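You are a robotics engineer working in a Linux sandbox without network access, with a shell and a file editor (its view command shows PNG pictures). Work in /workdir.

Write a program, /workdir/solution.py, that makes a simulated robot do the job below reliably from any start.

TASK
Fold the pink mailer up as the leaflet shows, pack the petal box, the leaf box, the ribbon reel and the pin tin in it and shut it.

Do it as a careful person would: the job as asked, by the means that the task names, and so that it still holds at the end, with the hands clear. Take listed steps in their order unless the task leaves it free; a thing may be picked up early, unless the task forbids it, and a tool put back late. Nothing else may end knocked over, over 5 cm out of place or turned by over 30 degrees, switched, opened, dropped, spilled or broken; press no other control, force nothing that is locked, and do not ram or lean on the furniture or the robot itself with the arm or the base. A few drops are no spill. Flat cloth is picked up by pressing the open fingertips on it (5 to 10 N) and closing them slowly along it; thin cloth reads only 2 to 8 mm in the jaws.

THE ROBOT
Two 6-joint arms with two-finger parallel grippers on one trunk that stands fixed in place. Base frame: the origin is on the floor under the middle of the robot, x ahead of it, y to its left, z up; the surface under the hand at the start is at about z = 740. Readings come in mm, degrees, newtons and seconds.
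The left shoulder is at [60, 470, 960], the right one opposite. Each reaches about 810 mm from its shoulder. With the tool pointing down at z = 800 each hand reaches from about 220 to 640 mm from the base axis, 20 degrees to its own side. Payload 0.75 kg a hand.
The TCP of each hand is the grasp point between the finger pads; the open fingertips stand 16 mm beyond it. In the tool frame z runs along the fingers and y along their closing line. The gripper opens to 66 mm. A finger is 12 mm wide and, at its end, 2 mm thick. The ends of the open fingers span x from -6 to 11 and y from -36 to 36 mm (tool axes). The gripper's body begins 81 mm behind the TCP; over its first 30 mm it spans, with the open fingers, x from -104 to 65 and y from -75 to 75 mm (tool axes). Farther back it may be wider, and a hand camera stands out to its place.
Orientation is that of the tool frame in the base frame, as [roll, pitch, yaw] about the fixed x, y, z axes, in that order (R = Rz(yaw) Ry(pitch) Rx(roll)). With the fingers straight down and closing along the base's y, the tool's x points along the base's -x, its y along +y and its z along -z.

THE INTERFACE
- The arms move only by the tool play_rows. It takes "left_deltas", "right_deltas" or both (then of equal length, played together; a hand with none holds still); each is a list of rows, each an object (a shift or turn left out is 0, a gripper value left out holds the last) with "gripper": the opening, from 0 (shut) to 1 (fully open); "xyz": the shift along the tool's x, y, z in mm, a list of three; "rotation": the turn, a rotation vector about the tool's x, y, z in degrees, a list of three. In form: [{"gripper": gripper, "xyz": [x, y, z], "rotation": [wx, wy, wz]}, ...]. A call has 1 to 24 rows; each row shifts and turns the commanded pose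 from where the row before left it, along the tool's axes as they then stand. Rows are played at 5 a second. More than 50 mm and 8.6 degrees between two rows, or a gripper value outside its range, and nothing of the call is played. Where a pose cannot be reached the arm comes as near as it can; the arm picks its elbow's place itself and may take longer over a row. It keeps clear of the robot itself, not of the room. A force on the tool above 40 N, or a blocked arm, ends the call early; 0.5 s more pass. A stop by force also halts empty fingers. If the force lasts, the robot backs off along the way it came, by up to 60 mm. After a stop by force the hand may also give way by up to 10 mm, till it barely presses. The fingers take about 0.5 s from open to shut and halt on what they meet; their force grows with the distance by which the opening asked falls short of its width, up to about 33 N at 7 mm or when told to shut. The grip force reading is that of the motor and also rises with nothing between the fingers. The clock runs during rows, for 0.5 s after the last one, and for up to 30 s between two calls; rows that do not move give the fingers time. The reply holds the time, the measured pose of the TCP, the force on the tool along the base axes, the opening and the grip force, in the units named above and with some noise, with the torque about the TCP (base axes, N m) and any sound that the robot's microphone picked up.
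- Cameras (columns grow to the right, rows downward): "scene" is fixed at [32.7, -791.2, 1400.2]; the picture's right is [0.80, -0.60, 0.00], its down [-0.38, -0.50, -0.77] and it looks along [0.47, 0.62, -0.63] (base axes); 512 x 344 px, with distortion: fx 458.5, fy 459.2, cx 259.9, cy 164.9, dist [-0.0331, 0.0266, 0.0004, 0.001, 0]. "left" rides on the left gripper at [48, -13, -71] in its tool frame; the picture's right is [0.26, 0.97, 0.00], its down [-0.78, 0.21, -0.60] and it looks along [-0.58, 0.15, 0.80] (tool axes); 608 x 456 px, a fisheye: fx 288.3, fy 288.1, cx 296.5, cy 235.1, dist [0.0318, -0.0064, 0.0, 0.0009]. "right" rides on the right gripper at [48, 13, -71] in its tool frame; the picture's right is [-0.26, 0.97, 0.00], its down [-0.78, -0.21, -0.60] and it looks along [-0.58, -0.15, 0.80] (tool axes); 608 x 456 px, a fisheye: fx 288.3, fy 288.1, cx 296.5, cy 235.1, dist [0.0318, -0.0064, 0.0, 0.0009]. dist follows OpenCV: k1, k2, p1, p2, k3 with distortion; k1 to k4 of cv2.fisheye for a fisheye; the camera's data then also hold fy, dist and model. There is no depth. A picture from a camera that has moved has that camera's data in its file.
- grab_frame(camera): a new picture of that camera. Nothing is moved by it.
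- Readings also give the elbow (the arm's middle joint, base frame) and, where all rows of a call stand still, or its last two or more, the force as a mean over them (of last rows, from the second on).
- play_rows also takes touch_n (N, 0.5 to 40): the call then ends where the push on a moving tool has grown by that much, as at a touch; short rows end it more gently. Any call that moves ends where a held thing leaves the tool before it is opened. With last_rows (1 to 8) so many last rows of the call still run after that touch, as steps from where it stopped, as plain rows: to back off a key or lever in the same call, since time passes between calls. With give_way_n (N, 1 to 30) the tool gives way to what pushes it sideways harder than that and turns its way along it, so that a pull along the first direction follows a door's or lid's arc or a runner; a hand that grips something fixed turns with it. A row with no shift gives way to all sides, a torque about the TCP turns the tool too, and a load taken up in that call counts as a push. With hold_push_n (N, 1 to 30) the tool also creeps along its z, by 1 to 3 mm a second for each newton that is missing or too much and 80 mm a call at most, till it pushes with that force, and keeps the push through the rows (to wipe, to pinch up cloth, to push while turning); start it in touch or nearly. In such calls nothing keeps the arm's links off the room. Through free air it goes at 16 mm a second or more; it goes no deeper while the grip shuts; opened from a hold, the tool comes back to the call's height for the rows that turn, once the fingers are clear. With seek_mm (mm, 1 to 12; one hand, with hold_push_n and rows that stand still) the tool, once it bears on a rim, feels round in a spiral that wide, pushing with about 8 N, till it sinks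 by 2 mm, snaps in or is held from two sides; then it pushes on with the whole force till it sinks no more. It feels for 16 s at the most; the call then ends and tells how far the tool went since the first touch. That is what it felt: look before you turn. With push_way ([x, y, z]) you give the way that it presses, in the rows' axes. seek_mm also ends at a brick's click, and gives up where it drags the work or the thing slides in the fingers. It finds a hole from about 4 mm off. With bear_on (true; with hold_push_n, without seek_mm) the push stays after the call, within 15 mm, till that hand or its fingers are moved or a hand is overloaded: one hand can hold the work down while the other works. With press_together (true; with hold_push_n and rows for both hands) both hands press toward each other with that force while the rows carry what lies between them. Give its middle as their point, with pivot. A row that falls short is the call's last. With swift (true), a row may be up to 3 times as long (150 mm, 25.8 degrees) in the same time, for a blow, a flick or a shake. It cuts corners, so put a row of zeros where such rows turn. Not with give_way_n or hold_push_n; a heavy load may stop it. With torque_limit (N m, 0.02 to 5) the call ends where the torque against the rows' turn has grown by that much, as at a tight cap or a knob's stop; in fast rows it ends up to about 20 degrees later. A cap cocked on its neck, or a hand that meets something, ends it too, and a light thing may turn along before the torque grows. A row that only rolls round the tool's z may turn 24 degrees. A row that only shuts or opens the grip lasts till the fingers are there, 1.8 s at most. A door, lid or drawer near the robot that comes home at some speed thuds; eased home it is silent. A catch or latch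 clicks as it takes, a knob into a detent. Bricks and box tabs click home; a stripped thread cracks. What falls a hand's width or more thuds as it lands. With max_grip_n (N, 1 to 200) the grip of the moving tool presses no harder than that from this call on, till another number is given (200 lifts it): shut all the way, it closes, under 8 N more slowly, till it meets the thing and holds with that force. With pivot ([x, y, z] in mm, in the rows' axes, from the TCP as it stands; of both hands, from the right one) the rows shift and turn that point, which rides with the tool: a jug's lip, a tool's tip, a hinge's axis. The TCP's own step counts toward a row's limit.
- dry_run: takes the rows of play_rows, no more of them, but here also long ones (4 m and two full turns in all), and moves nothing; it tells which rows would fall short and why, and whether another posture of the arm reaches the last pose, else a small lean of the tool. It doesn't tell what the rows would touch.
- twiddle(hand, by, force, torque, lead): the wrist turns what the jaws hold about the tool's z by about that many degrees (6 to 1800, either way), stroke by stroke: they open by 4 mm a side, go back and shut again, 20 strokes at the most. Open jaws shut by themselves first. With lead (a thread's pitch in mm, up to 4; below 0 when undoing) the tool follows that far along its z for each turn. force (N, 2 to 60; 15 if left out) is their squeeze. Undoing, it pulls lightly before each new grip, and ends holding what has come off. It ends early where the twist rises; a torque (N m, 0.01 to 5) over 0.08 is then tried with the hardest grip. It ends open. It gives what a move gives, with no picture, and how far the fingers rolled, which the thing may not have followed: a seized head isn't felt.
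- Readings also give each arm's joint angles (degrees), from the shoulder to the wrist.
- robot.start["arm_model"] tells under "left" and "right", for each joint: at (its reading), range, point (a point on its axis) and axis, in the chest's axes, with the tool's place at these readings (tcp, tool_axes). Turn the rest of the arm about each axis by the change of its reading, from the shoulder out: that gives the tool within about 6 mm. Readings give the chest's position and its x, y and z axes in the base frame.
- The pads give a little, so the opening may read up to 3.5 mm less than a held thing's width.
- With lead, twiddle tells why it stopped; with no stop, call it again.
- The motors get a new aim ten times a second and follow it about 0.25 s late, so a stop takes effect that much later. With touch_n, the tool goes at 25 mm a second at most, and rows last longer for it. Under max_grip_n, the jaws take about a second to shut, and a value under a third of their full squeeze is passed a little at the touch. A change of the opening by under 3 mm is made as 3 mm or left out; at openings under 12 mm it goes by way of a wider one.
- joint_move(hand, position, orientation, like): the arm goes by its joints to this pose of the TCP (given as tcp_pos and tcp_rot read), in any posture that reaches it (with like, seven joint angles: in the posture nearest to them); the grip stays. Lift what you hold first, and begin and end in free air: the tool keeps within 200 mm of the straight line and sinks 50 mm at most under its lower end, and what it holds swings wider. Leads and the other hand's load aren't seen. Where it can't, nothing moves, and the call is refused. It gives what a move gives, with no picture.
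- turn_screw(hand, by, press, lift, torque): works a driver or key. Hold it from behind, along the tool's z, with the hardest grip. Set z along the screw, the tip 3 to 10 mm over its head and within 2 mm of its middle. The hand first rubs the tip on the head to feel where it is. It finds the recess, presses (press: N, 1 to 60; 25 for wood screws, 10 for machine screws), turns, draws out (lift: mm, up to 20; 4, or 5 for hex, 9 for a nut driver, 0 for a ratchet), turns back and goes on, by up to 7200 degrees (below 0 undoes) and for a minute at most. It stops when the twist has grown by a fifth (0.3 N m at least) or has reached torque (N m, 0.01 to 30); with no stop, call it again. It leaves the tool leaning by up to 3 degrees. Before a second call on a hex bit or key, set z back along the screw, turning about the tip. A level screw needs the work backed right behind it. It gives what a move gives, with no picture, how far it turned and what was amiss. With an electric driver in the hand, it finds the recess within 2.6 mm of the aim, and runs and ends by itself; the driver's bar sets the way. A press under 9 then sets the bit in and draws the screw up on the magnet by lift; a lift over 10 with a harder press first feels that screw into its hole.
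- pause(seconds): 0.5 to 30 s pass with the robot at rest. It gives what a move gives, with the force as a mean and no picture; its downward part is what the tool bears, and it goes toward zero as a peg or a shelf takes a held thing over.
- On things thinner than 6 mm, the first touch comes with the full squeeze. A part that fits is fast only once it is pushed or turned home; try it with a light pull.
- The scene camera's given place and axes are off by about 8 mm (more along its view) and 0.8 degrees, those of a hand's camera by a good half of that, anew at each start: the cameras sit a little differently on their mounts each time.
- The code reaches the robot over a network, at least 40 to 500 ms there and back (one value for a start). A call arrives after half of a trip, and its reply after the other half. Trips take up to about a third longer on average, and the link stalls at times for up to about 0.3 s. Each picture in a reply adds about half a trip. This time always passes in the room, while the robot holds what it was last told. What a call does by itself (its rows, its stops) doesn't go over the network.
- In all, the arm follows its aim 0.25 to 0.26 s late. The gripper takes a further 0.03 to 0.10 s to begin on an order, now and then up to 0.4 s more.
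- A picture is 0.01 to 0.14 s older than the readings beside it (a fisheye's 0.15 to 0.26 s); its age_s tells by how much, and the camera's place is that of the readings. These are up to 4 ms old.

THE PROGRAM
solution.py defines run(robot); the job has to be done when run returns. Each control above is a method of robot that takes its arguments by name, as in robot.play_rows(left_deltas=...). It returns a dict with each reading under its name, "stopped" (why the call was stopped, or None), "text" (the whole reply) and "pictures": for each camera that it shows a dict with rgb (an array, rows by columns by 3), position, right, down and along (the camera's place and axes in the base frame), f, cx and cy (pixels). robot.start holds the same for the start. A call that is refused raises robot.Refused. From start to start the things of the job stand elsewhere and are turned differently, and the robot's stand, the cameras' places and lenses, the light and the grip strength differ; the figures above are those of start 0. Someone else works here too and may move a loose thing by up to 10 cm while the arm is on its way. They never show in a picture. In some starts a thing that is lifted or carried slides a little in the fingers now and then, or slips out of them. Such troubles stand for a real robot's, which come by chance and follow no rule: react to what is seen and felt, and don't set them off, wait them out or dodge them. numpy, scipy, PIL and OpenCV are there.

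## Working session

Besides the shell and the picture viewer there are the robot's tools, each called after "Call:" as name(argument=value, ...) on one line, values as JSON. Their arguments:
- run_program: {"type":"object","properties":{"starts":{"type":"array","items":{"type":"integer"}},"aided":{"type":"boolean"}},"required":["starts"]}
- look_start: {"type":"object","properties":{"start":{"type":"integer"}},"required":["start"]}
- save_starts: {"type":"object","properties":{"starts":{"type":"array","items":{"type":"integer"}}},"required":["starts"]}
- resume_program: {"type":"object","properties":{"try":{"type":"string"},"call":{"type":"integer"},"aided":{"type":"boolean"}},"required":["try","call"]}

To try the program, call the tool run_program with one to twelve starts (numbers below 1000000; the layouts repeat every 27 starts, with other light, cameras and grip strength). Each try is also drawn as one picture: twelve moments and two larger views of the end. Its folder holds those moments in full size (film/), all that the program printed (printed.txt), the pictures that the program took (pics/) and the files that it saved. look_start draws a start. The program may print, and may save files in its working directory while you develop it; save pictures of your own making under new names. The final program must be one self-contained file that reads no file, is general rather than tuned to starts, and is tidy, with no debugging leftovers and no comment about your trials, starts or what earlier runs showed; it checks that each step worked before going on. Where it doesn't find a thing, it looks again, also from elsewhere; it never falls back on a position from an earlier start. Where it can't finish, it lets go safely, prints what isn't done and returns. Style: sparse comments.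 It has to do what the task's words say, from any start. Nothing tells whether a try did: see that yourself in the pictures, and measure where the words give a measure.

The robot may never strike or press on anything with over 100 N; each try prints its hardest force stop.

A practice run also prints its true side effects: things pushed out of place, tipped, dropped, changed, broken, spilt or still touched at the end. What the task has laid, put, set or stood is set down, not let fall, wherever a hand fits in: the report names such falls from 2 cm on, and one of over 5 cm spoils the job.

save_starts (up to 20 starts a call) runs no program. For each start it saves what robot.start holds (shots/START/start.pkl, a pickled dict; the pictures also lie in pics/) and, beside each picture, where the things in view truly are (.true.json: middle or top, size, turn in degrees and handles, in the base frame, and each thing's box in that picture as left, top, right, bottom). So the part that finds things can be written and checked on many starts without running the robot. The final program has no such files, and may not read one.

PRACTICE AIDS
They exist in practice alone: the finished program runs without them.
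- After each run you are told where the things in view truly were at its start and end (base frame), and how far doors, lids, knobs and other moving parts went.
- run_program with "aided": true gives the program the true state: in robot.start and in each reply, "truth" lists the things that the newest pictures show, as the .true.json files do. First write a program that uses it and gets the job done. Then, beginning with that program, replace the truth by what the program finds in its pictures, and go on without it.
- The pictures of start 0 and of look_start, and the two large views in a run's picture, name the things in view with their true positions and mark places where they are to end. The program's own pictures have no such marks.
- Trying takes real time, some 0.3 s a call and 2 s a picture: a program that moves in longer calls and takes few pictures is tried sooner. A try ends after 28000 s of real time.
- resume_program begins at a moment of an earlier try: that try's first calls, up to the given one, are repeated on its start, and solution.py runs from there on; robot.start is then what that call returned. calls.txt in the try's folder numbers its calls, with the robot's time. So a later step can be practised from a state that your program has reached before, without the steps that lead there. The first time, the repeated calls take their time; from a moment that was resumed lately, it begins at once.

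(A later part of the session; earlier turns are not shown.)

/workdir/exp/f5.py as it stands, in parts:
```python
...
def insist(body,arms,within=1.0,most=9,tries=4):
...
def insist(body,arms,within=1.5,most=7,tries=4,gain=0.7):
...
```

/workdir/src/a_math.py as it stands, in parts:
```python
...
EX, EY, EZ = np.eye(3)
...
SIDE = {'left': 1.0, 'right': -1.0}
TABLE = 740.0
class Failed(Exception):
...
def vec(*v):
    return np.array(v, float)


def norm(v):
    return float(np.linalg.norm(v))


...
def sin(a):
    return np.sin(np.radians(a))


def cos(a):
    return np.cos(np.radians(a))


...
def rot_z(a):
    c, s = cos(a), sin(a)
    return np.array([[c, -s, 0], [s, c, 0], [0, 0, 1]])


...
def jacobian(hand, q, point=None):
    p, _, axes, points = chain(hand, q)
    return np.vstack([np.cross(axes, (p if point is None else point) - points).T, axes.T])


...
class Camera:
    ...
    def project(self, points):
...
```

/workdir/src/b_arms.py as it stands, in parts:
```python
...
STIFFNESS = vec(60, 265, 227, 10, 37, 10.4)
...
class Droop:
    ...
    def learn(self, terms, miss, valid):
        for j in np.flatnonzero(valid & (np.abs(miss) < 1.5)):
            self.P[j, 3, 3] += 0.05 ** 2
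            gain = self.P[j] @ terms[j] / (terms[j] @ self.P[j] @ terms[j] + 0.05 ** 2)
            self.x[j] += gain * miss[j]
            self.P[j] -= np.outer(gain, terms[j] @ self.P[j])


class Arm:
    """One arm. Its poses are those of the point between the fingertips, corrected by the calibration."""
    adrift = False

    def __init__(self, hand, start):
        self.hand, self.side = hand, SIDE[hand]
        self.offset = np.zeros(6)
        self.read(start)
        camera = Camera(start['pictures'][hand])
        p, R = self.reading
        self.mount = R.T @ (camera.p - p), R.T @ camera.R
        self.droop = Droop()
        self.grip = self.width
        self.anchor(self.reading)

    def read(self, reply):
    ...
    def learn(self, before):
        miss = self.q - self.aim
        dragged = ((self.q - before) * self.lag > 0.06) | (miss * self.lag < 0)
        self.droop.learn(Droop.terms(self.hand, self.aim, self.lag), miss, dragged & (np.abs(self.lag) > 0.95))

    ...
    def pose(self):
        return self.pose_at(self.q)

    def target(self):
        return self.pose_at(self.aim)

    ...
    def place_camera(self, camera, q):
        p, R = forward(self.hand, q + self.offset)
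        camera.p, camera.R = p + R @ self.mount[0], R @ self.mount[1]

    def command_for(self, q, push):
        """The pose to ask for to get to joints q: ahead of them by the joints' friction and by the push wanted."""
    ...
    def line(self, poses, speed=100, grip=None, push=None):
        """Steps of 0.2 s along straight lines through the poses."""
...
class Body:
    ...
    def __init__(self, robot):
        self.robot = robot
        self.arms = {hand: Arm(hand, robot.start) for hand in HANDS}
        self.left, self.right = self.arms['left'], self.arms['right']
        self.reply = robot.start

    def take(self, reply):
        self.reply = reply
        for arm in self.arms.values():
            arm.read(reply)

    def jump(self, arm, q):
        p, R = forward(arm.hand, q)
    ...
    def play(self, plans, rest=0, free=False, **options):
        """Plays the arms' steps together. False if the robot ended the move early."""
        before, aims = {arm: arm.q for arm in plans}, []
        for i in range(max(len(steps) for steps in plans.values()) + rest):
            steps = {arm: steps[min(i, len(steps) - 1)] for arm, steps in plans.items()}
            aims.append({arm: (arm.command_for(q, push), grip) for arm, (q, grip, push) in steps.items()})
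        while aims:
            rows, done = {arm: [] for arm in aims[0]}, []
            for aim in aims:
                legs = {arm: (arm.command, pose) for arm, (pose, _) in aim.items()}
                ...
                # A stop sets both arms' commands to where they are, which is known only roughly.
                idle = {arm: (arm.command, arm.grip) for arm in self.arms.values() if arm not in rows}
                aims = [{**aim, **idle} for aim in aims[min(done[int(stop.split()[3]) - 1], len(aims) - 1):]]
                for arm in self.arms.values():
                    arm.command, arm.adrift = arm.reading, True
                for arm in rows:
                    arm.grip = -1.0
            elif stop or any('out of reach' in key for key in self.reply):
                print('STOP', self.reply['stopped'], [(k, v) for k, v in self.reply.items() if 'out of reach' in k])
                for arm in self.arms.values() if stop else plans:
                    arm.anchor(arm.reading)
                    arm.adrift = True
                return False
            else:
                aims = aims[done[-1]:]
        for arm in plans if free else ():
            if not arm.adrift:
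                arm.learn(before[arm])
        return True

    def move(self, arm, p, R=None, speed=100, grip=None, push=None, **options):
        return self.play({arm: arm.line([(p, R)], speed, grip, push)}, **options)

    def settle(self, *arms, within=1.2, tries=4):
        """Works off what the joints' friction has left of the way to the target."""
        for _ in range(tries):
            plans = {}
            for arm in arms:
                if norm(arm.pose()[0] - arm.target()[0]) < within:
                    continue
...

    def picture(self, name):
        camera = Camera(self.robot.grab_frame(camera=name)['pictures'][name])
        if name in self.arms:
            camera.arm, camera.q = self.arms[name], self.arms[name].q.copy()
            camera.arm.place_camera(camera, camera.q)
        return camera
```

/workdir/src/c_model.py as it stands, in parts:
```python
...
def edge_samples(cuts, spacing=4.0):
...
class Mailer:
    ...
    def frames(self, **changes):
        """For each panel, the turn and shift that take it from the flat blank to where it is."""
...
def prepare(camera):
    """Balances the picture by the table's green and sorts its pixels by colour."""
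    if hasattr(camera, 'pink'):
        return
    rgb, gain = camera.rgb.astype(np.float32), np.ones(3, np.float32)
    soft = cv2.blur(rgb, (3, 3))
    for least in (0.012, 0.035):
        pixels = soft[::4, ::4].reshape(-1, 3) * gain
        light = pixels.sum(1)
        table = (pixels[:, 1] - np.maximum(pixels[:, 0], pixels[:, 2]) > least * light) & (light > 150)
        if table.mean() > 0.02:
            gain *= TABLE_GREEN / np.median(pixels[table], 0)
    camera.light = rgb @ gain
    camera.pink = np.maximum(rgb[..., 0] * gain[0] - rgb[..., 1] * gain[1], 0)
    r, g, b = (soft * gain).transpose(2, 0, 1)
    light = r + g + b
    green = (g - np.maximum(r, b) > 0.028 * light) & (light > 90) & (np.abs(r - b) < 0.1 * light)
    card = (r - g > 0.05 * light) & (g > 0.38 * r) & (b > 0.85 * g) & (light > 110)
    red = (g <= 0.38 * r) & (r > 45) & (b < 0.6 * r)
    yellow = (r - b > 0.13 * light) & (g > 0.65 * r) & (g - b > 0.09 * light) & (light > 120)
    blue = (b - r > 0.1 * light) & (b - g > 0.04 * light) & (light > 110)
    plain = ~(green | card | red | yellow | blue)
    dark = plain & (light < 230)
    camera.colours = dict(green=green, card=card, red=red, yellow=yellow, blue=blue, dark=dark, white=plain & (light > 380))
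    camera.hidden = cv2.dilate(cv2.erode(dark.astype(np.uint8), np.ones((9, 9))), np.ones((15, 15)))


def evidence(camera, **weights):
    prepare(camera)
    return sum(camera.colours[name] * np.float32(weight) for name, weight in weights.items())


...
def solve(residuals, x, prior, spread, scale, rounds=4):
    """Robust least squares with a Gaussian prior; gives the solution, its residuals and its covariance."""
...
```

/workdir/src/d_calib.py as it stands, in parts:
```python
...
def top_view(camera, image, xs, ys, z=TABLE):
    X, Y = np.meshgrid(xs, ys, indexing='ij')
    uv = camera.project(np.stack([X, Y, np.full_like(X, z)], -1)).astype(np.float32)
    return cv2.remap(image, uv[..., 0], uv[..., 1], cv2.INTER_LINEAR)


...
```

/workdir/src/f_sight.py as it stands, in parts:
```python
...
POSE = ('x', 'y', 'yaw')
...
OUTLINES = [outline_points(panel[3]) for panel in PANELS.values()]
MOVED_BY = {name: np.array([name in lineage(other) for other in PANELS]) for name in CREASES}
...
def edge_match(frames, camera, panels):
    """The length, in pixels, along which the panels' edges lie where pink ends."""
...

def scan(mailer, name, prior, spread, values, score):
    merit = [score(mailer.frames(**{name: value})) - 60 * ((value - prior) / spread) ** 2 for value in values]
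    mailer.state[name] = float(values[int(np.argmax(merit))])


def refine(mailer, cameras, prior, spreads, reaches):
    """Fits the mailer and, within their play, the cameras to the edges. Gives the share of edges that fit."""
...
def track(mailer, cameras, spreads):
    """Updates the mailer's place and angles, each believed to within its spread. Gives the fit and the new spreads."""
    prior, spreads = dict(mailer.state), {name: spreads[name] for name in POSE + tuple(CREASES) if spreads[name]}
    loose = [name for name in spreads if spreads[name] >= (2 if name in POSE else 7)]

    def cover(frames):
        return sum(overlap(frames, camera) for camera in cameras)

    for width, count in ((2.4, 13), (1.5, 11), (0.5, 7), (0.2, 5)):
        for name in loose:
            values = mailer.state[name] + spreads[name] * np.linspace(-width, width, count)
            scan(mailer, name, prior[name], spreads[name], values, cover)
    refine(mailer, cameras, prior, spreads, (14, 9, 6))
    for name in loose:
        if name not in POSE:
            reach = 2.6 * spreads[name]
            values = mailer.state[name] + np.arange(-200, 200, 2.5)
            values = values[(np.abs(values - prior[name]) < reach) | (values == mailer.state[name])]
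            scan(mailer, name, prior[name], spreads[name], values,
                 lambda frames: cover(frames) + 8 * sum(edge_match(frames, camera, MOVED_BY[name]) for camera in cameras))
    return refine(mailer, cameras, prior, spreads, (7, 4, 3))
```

```bash
cd /workdir && python3 - <<'EOF'
s=open('src/c_model.py').read()
s=s.replace("green = (g - np.maximum(r, b) > 0.028 * light) & (light > 90) & (np.abs(r - b) < 0.1 * light)","green = (g - np.maximum(r, b) > 0.022 * light + 2.5) & (np.abs(r - b) < 0.1 * light)")
s=s.replace("card = (r - g > 0.05 * light) & (g > 0.38 * r) & (b > 0.85 * g) & (light > 110)","card = (r - g > 0.035 * light + 11) & (g > 0.38 * r) & (b > 0.85 * g)")
open('src/c_model.py','w').write(s)

s=open('src/f_sight.py').read()
s=s.replace('''def scan(mailer, name, prior, spread, values, score):
    merit =''','''def scan(mailer, name, prior, spread, values, score):
    low, high = (-np.inf, np.inf) if name in POSE else (-75, 135) if name.endswith(('ear', 'lid')) else (-8, 135)
    values = np.unique(np.clip(values, low, high))
    merit =''')
i=s.index("    refine(mailer, cameras, prior, spreads, (14, 9, 6))")
s=s[:i]+'''    refine(mailer, cameras, prior, spreads, (14, 9, 6))
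    hinges = [name for name in loose if name not in POSE]
    for _ in range(2):
        for name in hinges:
            values = mailer.state[name] + np.arange(-200, 200, 2.5)
            values = values[(np.abs(values - prior[name]) < 2.8 * spreads[name]) | (values == mailer.state[name])]
            scan(mailer, name, prior[name], spreads[name], values,
                 lambda frames: cover(frames) + 8 * sum(edge_match(frames, camera, MOVED_BY[name]) for camera in cameras))
        fit, doubt = refine(mailer, cameras, prior, spreads, (7, 4, 3))
        if all(doubt[name] < 4 for name in hinges):
            break
    return fit, doubt


# ---------------------------------------------------------------- the table and the things on it

CELL = 10.0
GRID_X, GRID_Y = np.arange(60, 901, CELL), np.arange(-640, 641, CELL)
GRID = np.stack(np.meshgrid(GRID_X, GRID_Y, indexing='ij'), -1)


def disc(radius):
    span = np.arange(-int(radius), int(radius) + 1)
    return (np.hypot(*np.meshgrid(span, span)) <= radius).astype(np.uint8)


def footprint(mailer):
    mask = np.zeros(GRID.shape[:2], np.uint8)
    for outline, (R, p) in zip(OUTLINES, mailer.frames().values()):
        cells = ((outline @ R.T + p)[:, :2] - GRID[0, 0]) / CELL
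        cv2.fillPoly(mask, [np.round(cells[:, ::-1] * 16).astype(np.int32)], 1, shift=4)
    return mask


class Table:
    """Where the table top is open, where its near edge runs and how far back it is clear of the leaflet."""

    def __init__(self, cameras, mailer):
        green = [top_view(c, cv2.blur(evidence(c, green=1), (5, 5)), GRID_X, GRID_Y) > 0.7 for c in cameras]
        bare = cv2.morphologyEx(np.any(green, 0).astype(np.uint8), cv2.MORPH_OPEN, np.ones((3, 3)))
        self.open = cv2.morphologyEx(bare | footprint(mailer), cv2.MORPH_CLOSE, disc(5), borderValue=0)
        near = np.abs(GRID_Y) < 400
        self.edge = float(np.percentile(GRID_X[bare.argmax(0)][near & bare.any(0)], 30))
        beyond = (GRID_X > self.edge + 220)[:, None] & (self.open == 0)
        seen = self.open[np.searchsorted(GRID_X, self.edge + 220)] > 0
        if seen.sum() < 30:
            raise Failed('the table is not to be seen')
        ends = np.interp(GRID_Y, GRID_Y[seen], np.where(beyond.any(0), GRID_X[beyond.argmax(0)], GRID_X[-1])[seen])
        self.ends = cv2.erode(ends[None].astype(np.float32), np.ones((1, 5)))[0] - CELL / 2

    def room_behind(self, points):
        """The leaflet leans back, so that there is more room higher up."""
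        return (np.interp(points[:, 1], GRID_Y, self.ends) + 0.55 * (points[:, 2] - TABLE) - points[:, 0]).min()


class Thing:
    def __init__(self, name, colour, length, width, height):
        self.name, self.colour, self.length, self.width, self.height = name, colour, length, width, height
        self.round = length == width
        self.place, self.base = None, 0.0
        rim = [(cos(a), sin(a)) for a in range(0, 360, 15)] if self.round else [(1, 1), (-1, 1), (-1, -1), (1, -1)]
        self.rim = np.array(rim) * (length / 2, width / 2)
        self.shape = np.array([(x, y, z) for z in (0, height) for x, y in self.rim])

    def middle(self, height=0.0):
        return vec(*self.place[:2], TABLE + self.base + height)

    def corners(self, place, scale=1.0):
        return self.shape * (scale, scale, 1) @ rot_z(place[2]).T + vec(*place[:2], TABLE + self.base)

    def points(self):
        rim = edge_samples([list(self.rim) + [self.rim[0]]])[0] @ rot_z(self.place[2]).T
        return np.concatenate([rim + self.middle(z) for z in (2, self.height / 2, self.height)])

    def mask(self, camera, place, scale=1.0):
        mask = np.zeros(camera.rgb.shape[:2], np.uint8)
        corners = np.round(camera.project(self.corners(place, scale)) * 16).astype(np.int32)
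        return cv2.fillConvexPoly(mask, cv2.convexHull(corners), 1, shift=4)

    def fit(self, camera, start):
        """Fits the thing's outline to one picture. Gives its place and how sure that is, from 0 to 1."""
        others = dict(red=0.0, yellow=0.0, blue=0.0, white=0.0 if self.base > 9 else 0.5)
        if self.base > 9:
            others.update(red=-0.7, yellow=-0.7)
        image = evidence(camera, **{'green': -1, 'card': -0.6, **others, self.colour: 1})

        def score(place):
            return cv2.sumElems(image * self.mask(camera, place))[0]

        turns = [0] if self.round else range(0, 180, 15)
        place = max((start + vec(x, y, turn) for turn in turns for x in (-12, 0, 12) for y in (-12, 0, 12)), key=score)
        best = score(place)
        for step in (6, 3, 1.5, 0.7):
            for _ in range(8):
                trials = [place + way * sign * step for way in (EX, EY, EZ * 1.5)[:3 - self.round] for sign in (1, -1)]
                scores = [score(trial) for trial in trials]
                if max(scores) <= best:
                    break
                best, place = max(scores), trials[int(np.argmax(scores))]
        inside = self.mask(camera, place) > 0
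        around = (self.mask(camera, place, 1.5) > 0) & (self.mask(camera, place, 1.2) == 0)
        uv = camera.project(self.corners(place))
        if inside.sum() < 60 or (uv < -15).any() or (uv > camera.size + 15).any():
            return place, 0.0
        own, green = camera.colours[self.colour], camera.colours['green']
        filled = (image[inside] > 0).mean() + 0.5 * (~green[inside] & (image[inside] <= 0)).mean() - green[inside].mean()
        return place, float(min(1, own[inside].mean() * 6) * (filled - 2 * own[around].mean()))

    def guesses(self, camera, allowed):
        """The likeliest places of the thing in one picture."""
        cell = CELL / 2
        xs, ys = np.arange(GRID_X[0], GRID_X[-1] + 1, cell), np.arange(GRID_Y[0], GRID_Y[-1] + 1, cell)
        own = top_view(camera, evidence(camera, **{self.colour: 1}), xs, ys, TABLE + self.base + self.height)
        ring = disc(13) - np.pad(disc(10), 3)
        merit = cv2.filter2D(own, -1, disc(4) / disc(4).sum()) - 3 * cv2.filter2D(own, -1, ring / ring.sum())
        merit = merit[::2, ::2] * allowed
        for _ in range(2):
            peak = np.unravel_index(merit.argmax(), merit.shape)
            if merit[peak] > 0.12:
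                yield vec(*GRID[peak], 0)
            merit[np.linalg.norm(GRID - GRID[peak], axis=-1) < 60] = 0
'''
open('src/f_sight.py','w').write(s)

s=open('src/b_arms.py').read()
s=s.replace('''                print('STOP', self.reply['stopped'], [(k, v) for k, v in self.reply.items() if 'out of reach' in k])
''','')
s=s.replace('''                    arm.adrift = True
                return False
''','''                    arm.adrift = True
                raise Failed(f'a move ended early: {stop or "out of reach"}')
''')
s=s.replace('''                arm.learn(before[arm])
        return True
''','''                arm.learn(before[arm])
''')
s=s.replace('"""Plays the arms\' steps together. False if the robot ended the move early."""','"""Plays the arms\' steps together. Free moves, which touch nothing, teach the droop."""')
s=s.replace('''        return self.play({arm: arm.line([(p, R)], speed, grip, push)}, **options)
''','''        self.play({arm: arm.line([(p, R)], speed, grip, push)}, **options)

    def stay(self, arm, rows, grip=None, push=None, **options):
        self.play({arm: arm.stay(rows, grip, push)}, **options)

    def pause(self, seconds):
        self.take(self.robot.pause(seconds=seconds))
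''')
s=s.replace('''        self.reply = reply
        for arm in self.arms.values():
            arm.read(reply)
''','''        self.reply = reply
        self.clicks += str(reply.get('heard', '')).count('click')
        for arm in self.arms.values():
            arm.read(reply)
''')
s=s.replace('''        self.reply = robot.start
''','''        self.reply, self.clicks = robot.start, 0
''')
s=s.replace('''    def picture(self, name):
        camera = Camera(self.robot.grab_frame(camera=name)['pictures'][name])
        if name in self.arms:
            camera.arm, camera.q = self.arms[name], self.arms[name].q.copy()
            camera.arm.place_camera(camera, camera.q)
''','''    def insist(self, *arms, within=1.5, most=7, tries=2):
        """Pushes harder, within a limit, where a load keeps the fingertips from their target."""
        for _ in range(tries):
            plans = {}
            for arm in arms:
                miss = arm.target()[0] - arm.pose()[0]
                if norm(miss) > within:
                    J = jacobian(arm.hand, arm.aim, arm.target()[0])[:3]
                    push = arm.push + 0.7 * np.linalg.solve(J @ (J / STIFFNESS).T / 1000 + 0.3 * np.eye(3), miss)
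                    plans[arm] = arm.stay(2, push=push * min(1, most / norm(push)))
            if not plans:
                break
            self.play(plans)

    def picture(self, name):
        camera = Camera(self.robot.grab_frame(camera=name)['pictures'][name])
        if name in self.arms:
            camera.arm, camera.q = self.arms[name], self.arms[name].q.copy()
            camera.arm.place_camera(camera, camera.q)
''')
s=s.replace('''        camera.p, camera.R = p + R @ self.mount[0], R @ self.mount[1]
''','''        camera.p, camera.R = p + R @ self.mount[0], R @ self.mount[1]
        camera.slip, camera.play = np.zeros(6), vec(1.2, 1.2, 1.2, 0.35, 0.35, 0.35)
''')
s=s.replace('''    adrift = False

''','\n').replace('''        self.hand, self.side = hand, SIDE[hand]
        self.offset = np.zeros(6)
''','''        self.hand, self.side = hand, SIDE[hand]
        self.offset = np.zeros(6)
        self.adrift = True
''')
open('src/b_arms.py','w').write(s)
EOF
sed -n '/^class Arm/,/def read/p' src/b_arms.py; cat runs/040_start17/printed.txt | cut -c1-210 | head -40
```

```text
class Arm:
    """One arm. Its poses are those of the point between the fingertips, corrected by the calibration."""

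    def __init__(self, hand, start):
        self.hand, self.side = hand, SIDE[hand]
        self.offset = np.zeros(6)
        self.adrift = True
        self.read(start)
        camera = Camera(start['pictures'][hand])
        p, R = self.reading
        self.mount = R.T @ (camera.p - p), R.T @ camera.R
        self.droop = Droop()
        self.grip = self.width
        self.anchor(self.reading)

    def read(self, reply):
[271] top pressed r [83.5  0.5 57.3] e [-0.5  0.5  2.3] lat [-4.3 -1.   0.6] Fz 18 w 0.0 | M380,6,742 -91 t0 F=89.7 B=87.9 Lfe=-13.2 Ro=89.4 Rt=85.4 Ri=93.8
[279] holds r [84.6  2.6 28. ] e [-0.7  2.6  4.6] lat [0.4 2.7 0.1] Fz 17 w 8.4 | M380,7,742 -90 t0 F=89.6 B=88.0 Lfe=-13.2 Ro=89.9 Rt=86.3 Ri=94.2
[291] back 160 l [-41.9  51.3  32.8] e [ 5.6 10.5 19.8] lat [-7.  -6.3 -2.8] Fz 3 w 0.0 | M383,8,742 -92 t0 B=88.0 Lbe=172.0
[294] off l [-64.6  28.2  88.1] e [ 0.4  8.3 15.1] lat [-0.3  0.2 -0. ] Fz -3 w 0.0 | M383,7,742 -92 t0 F=90.4 B=87.9 Lbe=103.3
[303] front 160 l [-35.5 -40.5  36. ] e [11.9  0.3 23. ] lat [-8.1 -6.2  1.8] Fz 7 w 0.0 | M382,7,743 -92 t1 F=90.4 B=87.9 Lfe=167.0 Lbe=103.3
[306] off l [-64.1 -11.4  85.8] e [ 0.9  8.5 12.8] lat [ 0.1  0.8 -0.1] Fz -4 w 0.0 | M382,6,742 -91 t0 F=90.1 B=88.0 Lfe=99.5 Lbe=103.2
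   look M381,6,742 -91 t0 F=90.1 B=88.0 Lfe=99.4 Lbe=103.2
checkpoint p9 call 308
[317] set r [83.6  3.4 27.4] e [-1.7  2.9  4. ] lat [ 4.9 -1.7 -0.1] Fz 11 w 8.4 | M380,9,744 -90 t2 F=90.1 B=88.0 Lo=19.9 Lt=8.6 Li=7.6
[319] up in [-14.4 104. ] out [-0.3 90.3] th 90.2 r 90 psi 46 ax 6 Fz 3 lat [ 1.5 -3.7] 19.7 0.0 M380,9,744 -90 t1 Lo=90.8 Lt=8.9 Li=7.5
[320] 90 in [-50.7  57.8] out [-2.4 55.9] th 92.5 r 56 psi 88 ax 7 Fz 3 lat [ 5.3 -3.7] 48.3 0.0 M380,9,741 -90 t0 B=88.0 Lo=90.8 Lt=76.5 Li=12.0
[321] 26 in [-33.7  56.6] out [-7.1 55.4] th 97.3 r 56 psi 87 ax 9 Fz 19 lat [ 3.7 -4.5] 26.6 2.2 M381,8,741 -91 t0 B=88.0 Lo=91.1 Lt=95.8
[322] 11 in [-24.3  55.4] out [-12.7  54.7] th 103.1 r 56 psi 87 ax 10 Fz 12 lat [-2.1 -0.1] 11.6 0.0 M381,8,741 -91 t0 Lo=91.1 Lt=96.7
[323] shut in [-16.4  53.5] out [-16.4  53.5] th 107.1 r 56 psi 87 ax 11 Fz 13 lat [-0.9 -1.4] 0.0 25.8 M381,8,741 -91 t0 Lo=90.9 Lt=96.1 Li=3.9
[324] 106 in [-10.5  55.4] out [-10.5  55.4] th 100.7 r 56 psi 102 ax 17 Fz 25 lat [ 10.8 -10.8] 0.0 25.7 M384,6,741 -91 t0 Lo=84.0 Lt=96.8 Li=5.1
[325] back in [-10.3  54.9] out [-10.3  54.9] th 100.6 r 56 psi 87 ax 16 Fz 16 lat [ 0.7 -0.4] 0.0 26.0 M384,6,741 -91 t0 Lo=84.4 Lt=96.2 Li=7.0
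   look M382,7,741 -90 t0 Lfe=89.4 Lbe=90.3 Lo=51.8 Lt=56.7 Rfe=89.5 Ro=89.5 Rt=86.6
checkpoint p10 call 334
```

```bash
cd /workdir; ls; wc -l src/*.py exp/*.py; cat src/a_math.py src/b_arms.py
```

```text
an1.py
an2.py
avg.npy
build.py
camfits.pkl
exp
fgroups.pkl
fit0.py
fit1.py
fit2.py
fit3.py
fit4.py
mont.py
old
pics
plan.py
runs
shots
solution.py
src
start0
t1.py
util.py
v
viz.py
   173 src/a_math.py
   281 src/b_arms.py
   178 src/c_model.py
   115 src/d_calib.py
    73 src/e_space.py
   276 src/f_sight.py
    87 src/g_moves.py
    41 src/h_folds.py
    41 exp/base.py
    23 exp/cal.py
    21 exp/cam.py
    46 exp/dev.py
    24 exp/e1.py
    20 exp/e10.py
     5 exp/e11.py
    18 exp/e12.py
     6 exp/e13.py
    23 exp/e14.py
    20 exp/e15.py
    21 exp/e16.py
    16 exp/e17.py
     7 exp/e18.py
     3 exp/e19.py
    27 exp/e2.py
    11 exp/e20.py
     3 exp/e21.py
     8 exp/e22.py
    17 exp/e23.py
    11 exp/e24.py
     8 exp/e25.py
     6 exp/e26.py
     9 exp/e27.py
    10 exp/e28.py
     3 exp/e29.py
    24 exp/e3.py
    19 exp/e30.py
    16 exp/e31.py
    27 exp/e32.py
    16 exp/e33.py
    12 exp/e34.py
    10 exp/e4.py
    19 exp/e5.py
    12 exp/e6.py
    23 exp/e7.py
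     6 exp/e8.py
    16 exp/e9.py
    89 exp/f1.py
    53 exp/f2.py
    45 exp/f3.py
    52 exp/f4.py
    91 exp/f5.py
    30 exp/job0.py
    31 exp/kin.py
    71 exp/lib.py
  2293 total
"""Folds the pink mailer, packs the four things in it and shuts it. Lengths in mm, angles in degrees."""
import cv2
import numpy as np
from scipy.ndimage import gaussian_filter1d, map_coordinates
from scipy.optimize import least_squares
from scipy.spatial import ConvexHull
from scipy.spatial.transform import Rotation

EX, EY, EZ = np.eye(3)
HANDS = ('left', 'right')
SIDE = {'left': 1.0, 'right': -1.0}
TABLE = 740.0


class Failed(Exception):
    pass


def vec(*v):
    return np.array(v, float)


def norm(v):
    return float(np.linalg.norm(v))


def unit(v):
    return np.asarray(v, float) / norm(v)


def sin(a):
    return np.sin(np.radians(a))


def cos(a):
    return np.cos(np.radians(a))


def wrap(a, period=360):
    return (a + period / 2) % period - period / 2


def heading(v):
    return float(np.degrees(np.arctan2(v[1], v[0])))


def rot_x(a):
    c, s = cos(a), sin(a)
    return np.array([[1, 0, 0], [0, c, -s], [0, s, c]])


def rot_y(a):
    c, s = cos(a), sin(a)
    return np.array([[c, 0, s], [0, 1, 0], [-s, 0, c]])


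def rot_z(a):
    c, s = cos(a), sin(a)
    return np.array([[c, -s, 0], [s, c, 0], [0, 0, 1]])


def rot(v):
    return cv2.Rodrigues(np.radians(np.asarray(v, float)))[0]


def rotvec(R):
    return Rotation.from_matrix(R).as_rotvec(degrees=True)


def frame(z, x=None, y=None):
    z = unit(z)
    y = unit(np.cross(z, x)) if y is None else unit(np.cross(z, np.cross(y, z)))
    return np.stack([np.cross(y, z), y, z], 1)


def blend(a, b, t):
    return a[0] + (b[0] - a[0]) * t, a[1] @ rot(rotvec(a[1].T @ b[1]) * t)


# ---------------------------------------------------------------- kinematics

UPPER = vec(59.55, 0, 300)
FOREARM, WRIST_TO_TCP = 300.0, 199.7
LOW = vec(-175, -104, 2, -175, -105, -175)
HIGH = vec(175, 70, 178, 175, 126, 175)
TOOL = rot_y(90)


def shoulder(hand):
    return vec(60, 470 * SIDE[hand], 960)


def chain(hand, q):
    m, base = -SIDE[hand], shoulder(hand)
    waist = rot_z(m * q[0])
    elbow = base + waist @ rot_y(q[1]) @ UPPER
    fore = waist @ rot_y(q[1] + q[2] - 90)
    wrist = elbow + fore[:, 0] * FOREARM
    rolled = fore @ rot_x(m * q[3])
    bent = rolled @ rot_y(q[4])
    R = bent @ rot_x(m * q[5]) @ TOOL
    axes = np.array([m * EZ, waist[:, 1], waist[:, 1], m * fore[:, 0], rolled[:, 1], m * bent[:, 0]])
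    return wrist + R[:, 2] * WRIST_TO_TCP, R, axes, np.array([base, base, elbow, wrist, wrist, wrist])


def forward(hand, q):
    return chain(hand, q)[:2]


def jacobian(hand, q, point=None):
    p, _, axes, points = chain(hand, q)
    return np.vstack([np.cross(axes, (p if point is None else point) - points).T, axes.T])


def inverse(hand, p, R, near=None):
    m, w = -SIDE[hand], p - R[:, 2] * WRIST_TO_TCP - shoulder(hand)
    upper, lean = norm(UPPER), heading(UPPER[[2, 0]])
    c = (w @ w - upper ** 2 - FOREARM ** 2) / (2 * upper * FOREARM)
    if abs(c) > 1:
        return None
    bend = np.degrees(np.arccos(c))
    lift = heading([w[2], norm(w[:2])]) - heading([upper + FOREARM * c, FOREARM * sin(bend)]) - lean
    M = (rot_z(heading(w)) @ rot_y(lift + bend + lean - 90)).T @ R @ TOOL.T
    q = vec(m * heading(w), lift, bend + lean, m * heading([-M[2, 0], M[1, 0]]),
            np.degrees(np.arccos(np.clip(M[0, 0], -1, 1))), m * heading([M[0, 2], M[0, 1]]))
    if near is None:
        return q
    both = [q, q * [1, 1, 1, 1, -1, 1] + [0, 0, 0, 180, 0, 180]]
    for s in both:
        s[[3, 5]] = near[[3, 5]] + wrap(s[[3, 5]] - near[[3, 5]])
    return min(both, key=lambda s: np.abs(s - near)[3:].sum())


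# ---------------------------------------------------------------- cameras

class Camera:
    def __init__(self, picture):
        self.rgb = np.ascontiguousarray(picture['rgb'][..., :3])
        self.p = np.array(picture['position'], float)
        u, _, v = np.linalg.svd(np.stack([picture['right'], picture['down'], picture['along']], 1))
        self.R = u @ v
        self.f = vec(picture['f'], picture.get('fy', picture['f']))
        self.c = vec(picture['cx'], picture['cy'])
        self.k = np.array(picture.get('dist', [0] * 5), float)
        self.fisheye = picture.get('model') == 'fisheye'
        self.size = vec(self.rgb.shape[1], self.rgb.shape[0])

    def project(self, points):
        X, k = (points - self.p) @ self.R, self.k
        r = np.hypot(X[..., 0], X[..., 1]) + 1e-9
        if self.fisheye:
            t = np.arctan2(r, X[..., 2])
            u = np.minimum(t * t, 2.5)
            return X[..., :2] * (t * (1 + u * (k[0] + u * (k[1] + u * (k[2] + u * k[3])))) / r)[..., None] * self.f + self.c
        z = np.maximum(X[..., 2], r * 0.7)
        x, y = X[..., 0] / z, X[..., 1] / z
        u = x * x + y * y
        g = 1 + u * (k[0] + u * (k[1] + u * k[4]))
        return np.stack([x * g + 2 * k[2] * x * y + k[3] * (u + 2 * x * x),
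                         y * g + k[2] * (u + 2 * y * y) + 2 * k[3] * x * y], -1) * self.f + self.c

    def ray(self, pixels):
        d, k = (np.asarray(pixels, float) - self.c) / self.f, self.k
        t = r = np.linalg.norm(d, axis=-1) + 1e-9
        for _ in range(8):
            u = t * t
            t = r / (1 + u * (k[0] + u * (k[1] + u * (k[2] + u * k[3] if self.fisheye else k[4]))))
        a = t if self.fisheye else np.arctan(t)
        return np.concatenate([d * (np.sin(a) / r)[..., None], np.cos(a)[..., None]], -1) @ self.R.T

    def on_plane(self, pixels, z):
        d = self.ray(pixels)
        return self.p + d * ((z - self.p[2]) / np.minimum(d[..., 2], -1e-3))[..., None]


# ---------------------------------------------------------------- arms

TIP = vec(3.4, 0, 16)
OPEN = 66.0
STIFFNESS = vec(60, 265, 227, 10, 37, 10.4)


def read_pose(reply, hand):
    return vec(*reply[hand + '_tcp_pos']), Rotation.from_euler('xyz', reply[hand + '_tcp_rot'], degrees=True).as_matrix()


class Droop:
    """Learns how far each joint rests from its command: a constant, gravity, friction and a local remainder."""

    def __init__(self):
        self.x = np.array([[0] * 6, [0, 0.6, 0.4, 0, 0, 0], [0.3, 0.47, 0.33, 0.2, 0.05, 0.2], [0] * 6], float).T
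        self.P = np.array([np.diag(vec(0.15, a, 0.15, 0.12) ** 2) for a in (0.01, 0.2, 0.25, 1, 0.6, 1)])

    @staticmethod
    def terms(hand, q, lag):
        p, R = forward(hand, q)
        lever = -jacobian(hand, q, p + R @ vec(-20, 0, -110))[2] / 300
        return np.stack([np.ones(6), lever, -lag, np.ones(6)], 1)

    def forget(self, turn):
        keep = np.exp(-np.abs(turn).max() / 10)
        self.x[:, 3] *= keep
        self.P[:, 3] *= keep
        self.P[:, :, 3] *= keep
        self.P[:, 3, 3] += (1 - keep ** 2) * 0.12 ** 2

    def learn(self, terms, miss, valid):
        for j in np.flatnonzero(valid & (np.abs(miss) < 1.5)):
            self.P[j, 3, 3] += 0.05 ** 2
            gain = self.P[j] @ terms[j] / (terms[j] @ self.P[j] @ terms[j] + 0.05 ** 2)
            self.x[j] += gain * miss[j]
            self.P[j] -= np.outer(gain, terms[j] @ self.P[j])


class Arm:
    """One arm. Its poses are those of the point between the fingertips, corrected by the calibration."""

    def __init__(self, hand, start):
        self.hand, self.side = hand, SIDE[hand]
        self.offset = np.zeros(6)
        self.adrift = True
        self.read(start)
        camera = Camera(start['pictures'][hand])
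        p, R = self.reading
        self.mount = R.T @ (camera.p - p), R.T @ camera.R
        self.droop = Droop()
        self.grip = self.width
        self.anchor(self.reading)

    def read(self, reply):
        self.reading = read_pose(reply, self.hand)
        rough = np.delete(np.array(reply[self.hand + '_joint angles'], float), 2)
        p, R = forward(self.hand, rough)
        J = jacobian(self.hand, rough) * np.r_[[np.pi / 180] * 3, 1, 1, 1][:, None]
        weight = vec(10, 10, 10, 25, 25, 25)
        miss = np.r_[self.reading[0] - p, rotvec(self.reading[1] @ R.T)]
        A = J * weight[:, None]
        self.q = rough + np.linalg.solve(A.T @ A + np.eye(6) * 25 ** 2, A.T @ (miss * weight))
        self.width = reply[self.hand + '_grip_width']
        self.force = vec(*reply[self.hand + '_ft_force'])

    def anchor(self, pose):
        self.command = pose
        self.aim = self.q.copy()
        self.lag = np.zeros(6)
        self.push = np.zeros(3)
        self.lever = 0.0

    def sag(self, q):
        return (Droop.terms(self.hand, q, self.lag) * self.droop.x).sum(1)

    def learn(self, before):
        miss = self.q - self.aim
        dragged = ((self.q - before) * self.lag > 0.06) | (miss * self.lag < 0)
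        self.droop.learn(Droop.terms(self.hand, self.aim, self.lag), miss, dragged & (np.abs(self.lag) > 0.95))

    def pose_at(self, q):
        p, R = forward(self.hand, q + self.offset)
        return p + R @ TIP, R

    def pose(self):
        return self.pose_at(self.q)

    def target(self):
        return self.pose_at(self.aim)

    def joints_for(self, p, R, near=None):
        q = inverse(self.hand, p - R @ TIP, R, None if near is None else near + self.offset)
        if q is None:
            return None
        q = q - self.offset
        return q if (q > LOW + 3).all() and (q < HIGH - 3).all() and q[2] > 22 else None

    def place_camera(self, camera, q):
        p, R = forward(self.hand, q + self.offset)
        camera.p, camera.R = p + R @ self.mount[0], R @ self.mount[1]
        camera.slip, camera.play = np.zeros(6), vec(1.2, 1.2, 1.2, 0.35, 0.35, 0.35)

    def command_for(self, q, push):
        """The pose to ask for to get to joints q: ahead of them by the joints' friction and by the push wanted."""
        self.lag = np.clip(self.lag + (q - self.aim) / 0.12, -1, 1)
        self.droop.forget(q - self.aim)
        self.aim, self.push = q, push
        p, R = self.pose_at(q)
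        torque = jacobian(self.hand, q, p + R[:, 1] * self.lever)[:3].T @ push / 1000
        return forward(self.hand, q - self.sag(q) + np.degrees(torque / STIFFNESS))

    def row(self, pose, grip):
        (p0, R0), (p, R) = self.command, pose
        row = {'xyz': (R0.T @ (p - p0)).tolist(), 'rotation': rotvec(R0.T @ R).tolist()}
        if abs(grip - self.grip) > 0.01:
            row['gripper'] = float(np.clip(grip / OPEN, 0, 1))
        self.command, self.grip = pose, grip
        return row

    def line(self, poses, speed=100, grip=None, push=None):
        """Steps of 0.2 s along straight lines through the poses."""
        steps, q, a = [], self.aim, self.target()
        for b in poses:
            b = np.asarray(b[0], float), a[1] if b[1] is None else b[1]
            n = max(norm(b[0] - a[0]) / (0.2 * speed), norm(rotvec(a[1].T @ b[1])) / min(6.5, 1.5 + 0.05 * speed))
            n, t = max(1, int(np.ceil(n - 0.01))), 0.0
            while t < 1 - 1e-6:
                dt = min(1 / n, 1 - t)
                while True:
                    new = self.joints_for(*blend(a, b, t + dt), q)
                    if new is None:
                        raise Failed(f'the {self.hand} arm cannot reach {np.round(b[0])}')
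                    if np.abs(new - q).max() < 11 or dt < 0.02 / n:
                        break
                    dt /= 2
                q, t = new, t + dt
                steps.append(q)
            a = b
        last = ([self.aim] + steps)[-2]
        if np.abs(q - last).max() > 0.5:
            steps[-1:] = [last + (q - last) * t for t in (0.6, 0.88, 1)]
        return self.dress(steps, grip, push)

    def follow(self, stations, speed=45):
        """Steps through stations of pose, opening and push, all three changing evenly."""
        steps, (a, grip, push), q = [], (self.target(), self.grip, self.push), self.aim
        for b, new_grip, new_push in stations:
            n = max(1, int(np.ceil(max(norm(b[0] - a[0]) / (0.2 * speed), norm(rotvec(a[1].T @ b[1])) / 4, abs(new_grip - grip) / 8))))
            for t in np.arange(1, n + 1) / n:
                q = self.joints_for(*blend(a, b, t), q)
                if q is None:
                    raise Failed(f'the {self.hand} arm cannot reach {np.round(b[0])}')
                steps.append((q, grip + (new_grip - grip) * t, push + (new_push - push) * t))
            a, grip, push = b, new_grip, new_push
        return steps

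    def swing(self, goal, speed=150, grip=None):
        """Steps along a straight line in the joints."""
        path = [self.pose_at(self.aim + (goal - self.aim) * t) for t in np.linspace(0, 1, 13)]
        n = max(max(norm(b[0] - a[0]) / (0.2 * speed), norm(rotvec(a[1].T @ b[1])) / 6.5) for a, b in zip(path, path[1:]))
        n = max(1, int(np.ceil(max(n * 12, np.abs(goal - self.aim).max() / 10))))
        share = np.r_[np.arange(1, n), n - 0.4, n - 0.12, n] / n
        return self.dress([self.aim + (goal - self.aim) * t for t in share], grip, None)

    def dress(self, steps, grip, push):
        push = self.push if push is None else np.asarray(push, float)
        return [(q, self.grip if grip is None else grip, self.push + (push - self.push) * (i + 1) / len(steps))
                for i, q in enumerate(steps)]

    def stay(self, n=1, grip=None, push=None):
        return self.dress([self.aim] * n, grip, push)


class Body:
    """Both arms and the cameras."""

    def __init__(self, robot):
        self.robot = robot
        self.arms = {hand: Arm(hand, robot.start) for hand in HANDS}
        self.left, self.right = self.arms['left'], self.arms['right']
        self.reply, self.clicks = robot.start, 0

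    def take(self, reply):
        self.reply = reply
        self.clicks += str(reply.get('heard', '')).count('click')
        for arm in self.arms.values():
            arm.read(reply)

    def jump(self, arm, q):
        p, R = forward(arm.hand, q)
        angles = Rotation.from_matrix(R).as_euler('xyz', degrees=True)
        self.take(self.robot.joint_move(hand=arm.hand, position=p.tolist(), orientation=angles.tolist(),
                                        like=np.insert(q, 2, 0).tolist()))
        arm.anchor((p, R))
        arm.adrift = False

    def play(self, plans, rest=0, free=False, **options):
        """Plays the arms' steps together. Free moves, which touch nothing, teach the droop."""
        before, aims = {arm: arm.q for arm in plans}, []
        for i in range(max(len(steps) for steps in plans.values()) + rest):
            steps = {arm: steps[min(i, len(steps) - 1)] for arm, steps in plans.items()}
            aims.append({arm: (arm.command_for(q, push), grip) for arm, (q, grip, push) in steps.items()})
        while aims:
            rows, done = {arm: [] for arm in aims[0]}, []
            for aim in aims:
                legs = {arm: (arm.command, pose) for arm, (pose, _) in aim.items()}
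                parts = 1 + int(max(max(norm(b[0] - a[0]) / 49, norm(rotvec(a[1].T @ b[1])) / 8.4) for a, b in legs.values()))
                if len(done) + parts > 24:
                    break
                done += [done[-1] + 1 if done else 1] * parts
                for arm, (a, b) in legs.items():
                    rows[arm] += [arm.row(blend(a, b, (k + 1) / parts), aim[arm][1]) for k in range(parts)]
            self.take(self.robot.play_rows(**{arm.hand + '_deltas': r for arm, r in rows.items()}, **options))
            stop = self.reply['stopped'] or ''
            if 'left the tool' in stop:
                # A stop sets both arms' commands to where they are, which is known only roughly.
                idle = {arm: (arm.command, arm.grip) for arm in self.arms.values() if arm not in rows}
                aims = [{**aim, **idle} for aim in aims[min(done[int(stop.split()[3]) - 1], len(aims) - 1):]]
                for arm in self.arms.values():
                    arm.command, arm.adrift = arm.reading, True
                for arm in rows:
                    arm.grip = -1.0
            elif stop or any('out of reach' in key for key in self.reply):
                for arm in self.arms.values() if stop else plans:
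                    arm.anchor(arm.reading)
                    arm.adrift = True
                raise Failed(f'a move ended early: {stop or "out of reach"}')
            else:
                aims = aims[done[-1]:]
        for arm in plans if free else ():
            if not arm.adrift:
                arm.learn(before[arm])

    def move(self, arm, p, R=None, speed=100, grip=None, push=None, **options):
        self.play({arm: arm.line([(p, R)], speed, grip, push)}, **options)

    def stay(self, arm, rows, grip=None, push=None, **options):
        self.play({arm: arm.stay(rows, grip, push)}, **options)

    def pause(self, seconds):
        self.take(self.robot.pause(seconds=seconds))

    def settle(self, *arms, within=1.2, tries=4):
        """Works off what the joints' friction has left of the way to the target."""
        for _ in range(tries):
            plans = {}
            for arm in arms:
                if norm(arm.pose()[0] - arm.target()[0]) < within:
                    continue
                miss = arm.aim - arm.q
                lever = np.linalg.norm(jacobian(arm.hand, arm.q)[:3], axis=0) * np.pi / 180
                off = np.abs(miss) * np.maximum(lever, 1) > 0.4 * within
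                arm.lag = np.where(off, np.sign(miss), arm.lag)
                plans[arm] = arm.stay(1)
            if not plans:
                break
            self.play(plans, free=True)

    def insist(self, *arms, within=1.5, most=7, tries=2):
        """Pushes harder, within a limit, where a load keeps the fingertips from their target."""
        for _ in range(tries):
            plans = {}
            for arm in arms:
                miss = arm.target()[0] - arm.pose()[0]
                if norm(miss) > within:
                    J = jacobian(arm.hand, arm.aim, arm.target()[0])[:3]
                    push = arm.push + 0.7 * np.linalg.solve(J @ (J / STIFFNESS).T / 1000 + 0.3 * np.eye(3), miss)
                    plans[arm] = arm.stay(2, push=push * min(1, most / norm(push)))
            if not plans:
                break
            self.play(plans)

    def picture(self, name):
        camera = Camera(self.robot.grab_frame(camera=name)['pictures'][name])
        if name in self.arms:
            camera.arm, camera.q = self.arms[name], self.arms[name].q.copy()
            camera.arm.place_camera(camera, camera.q)
        return camera
```

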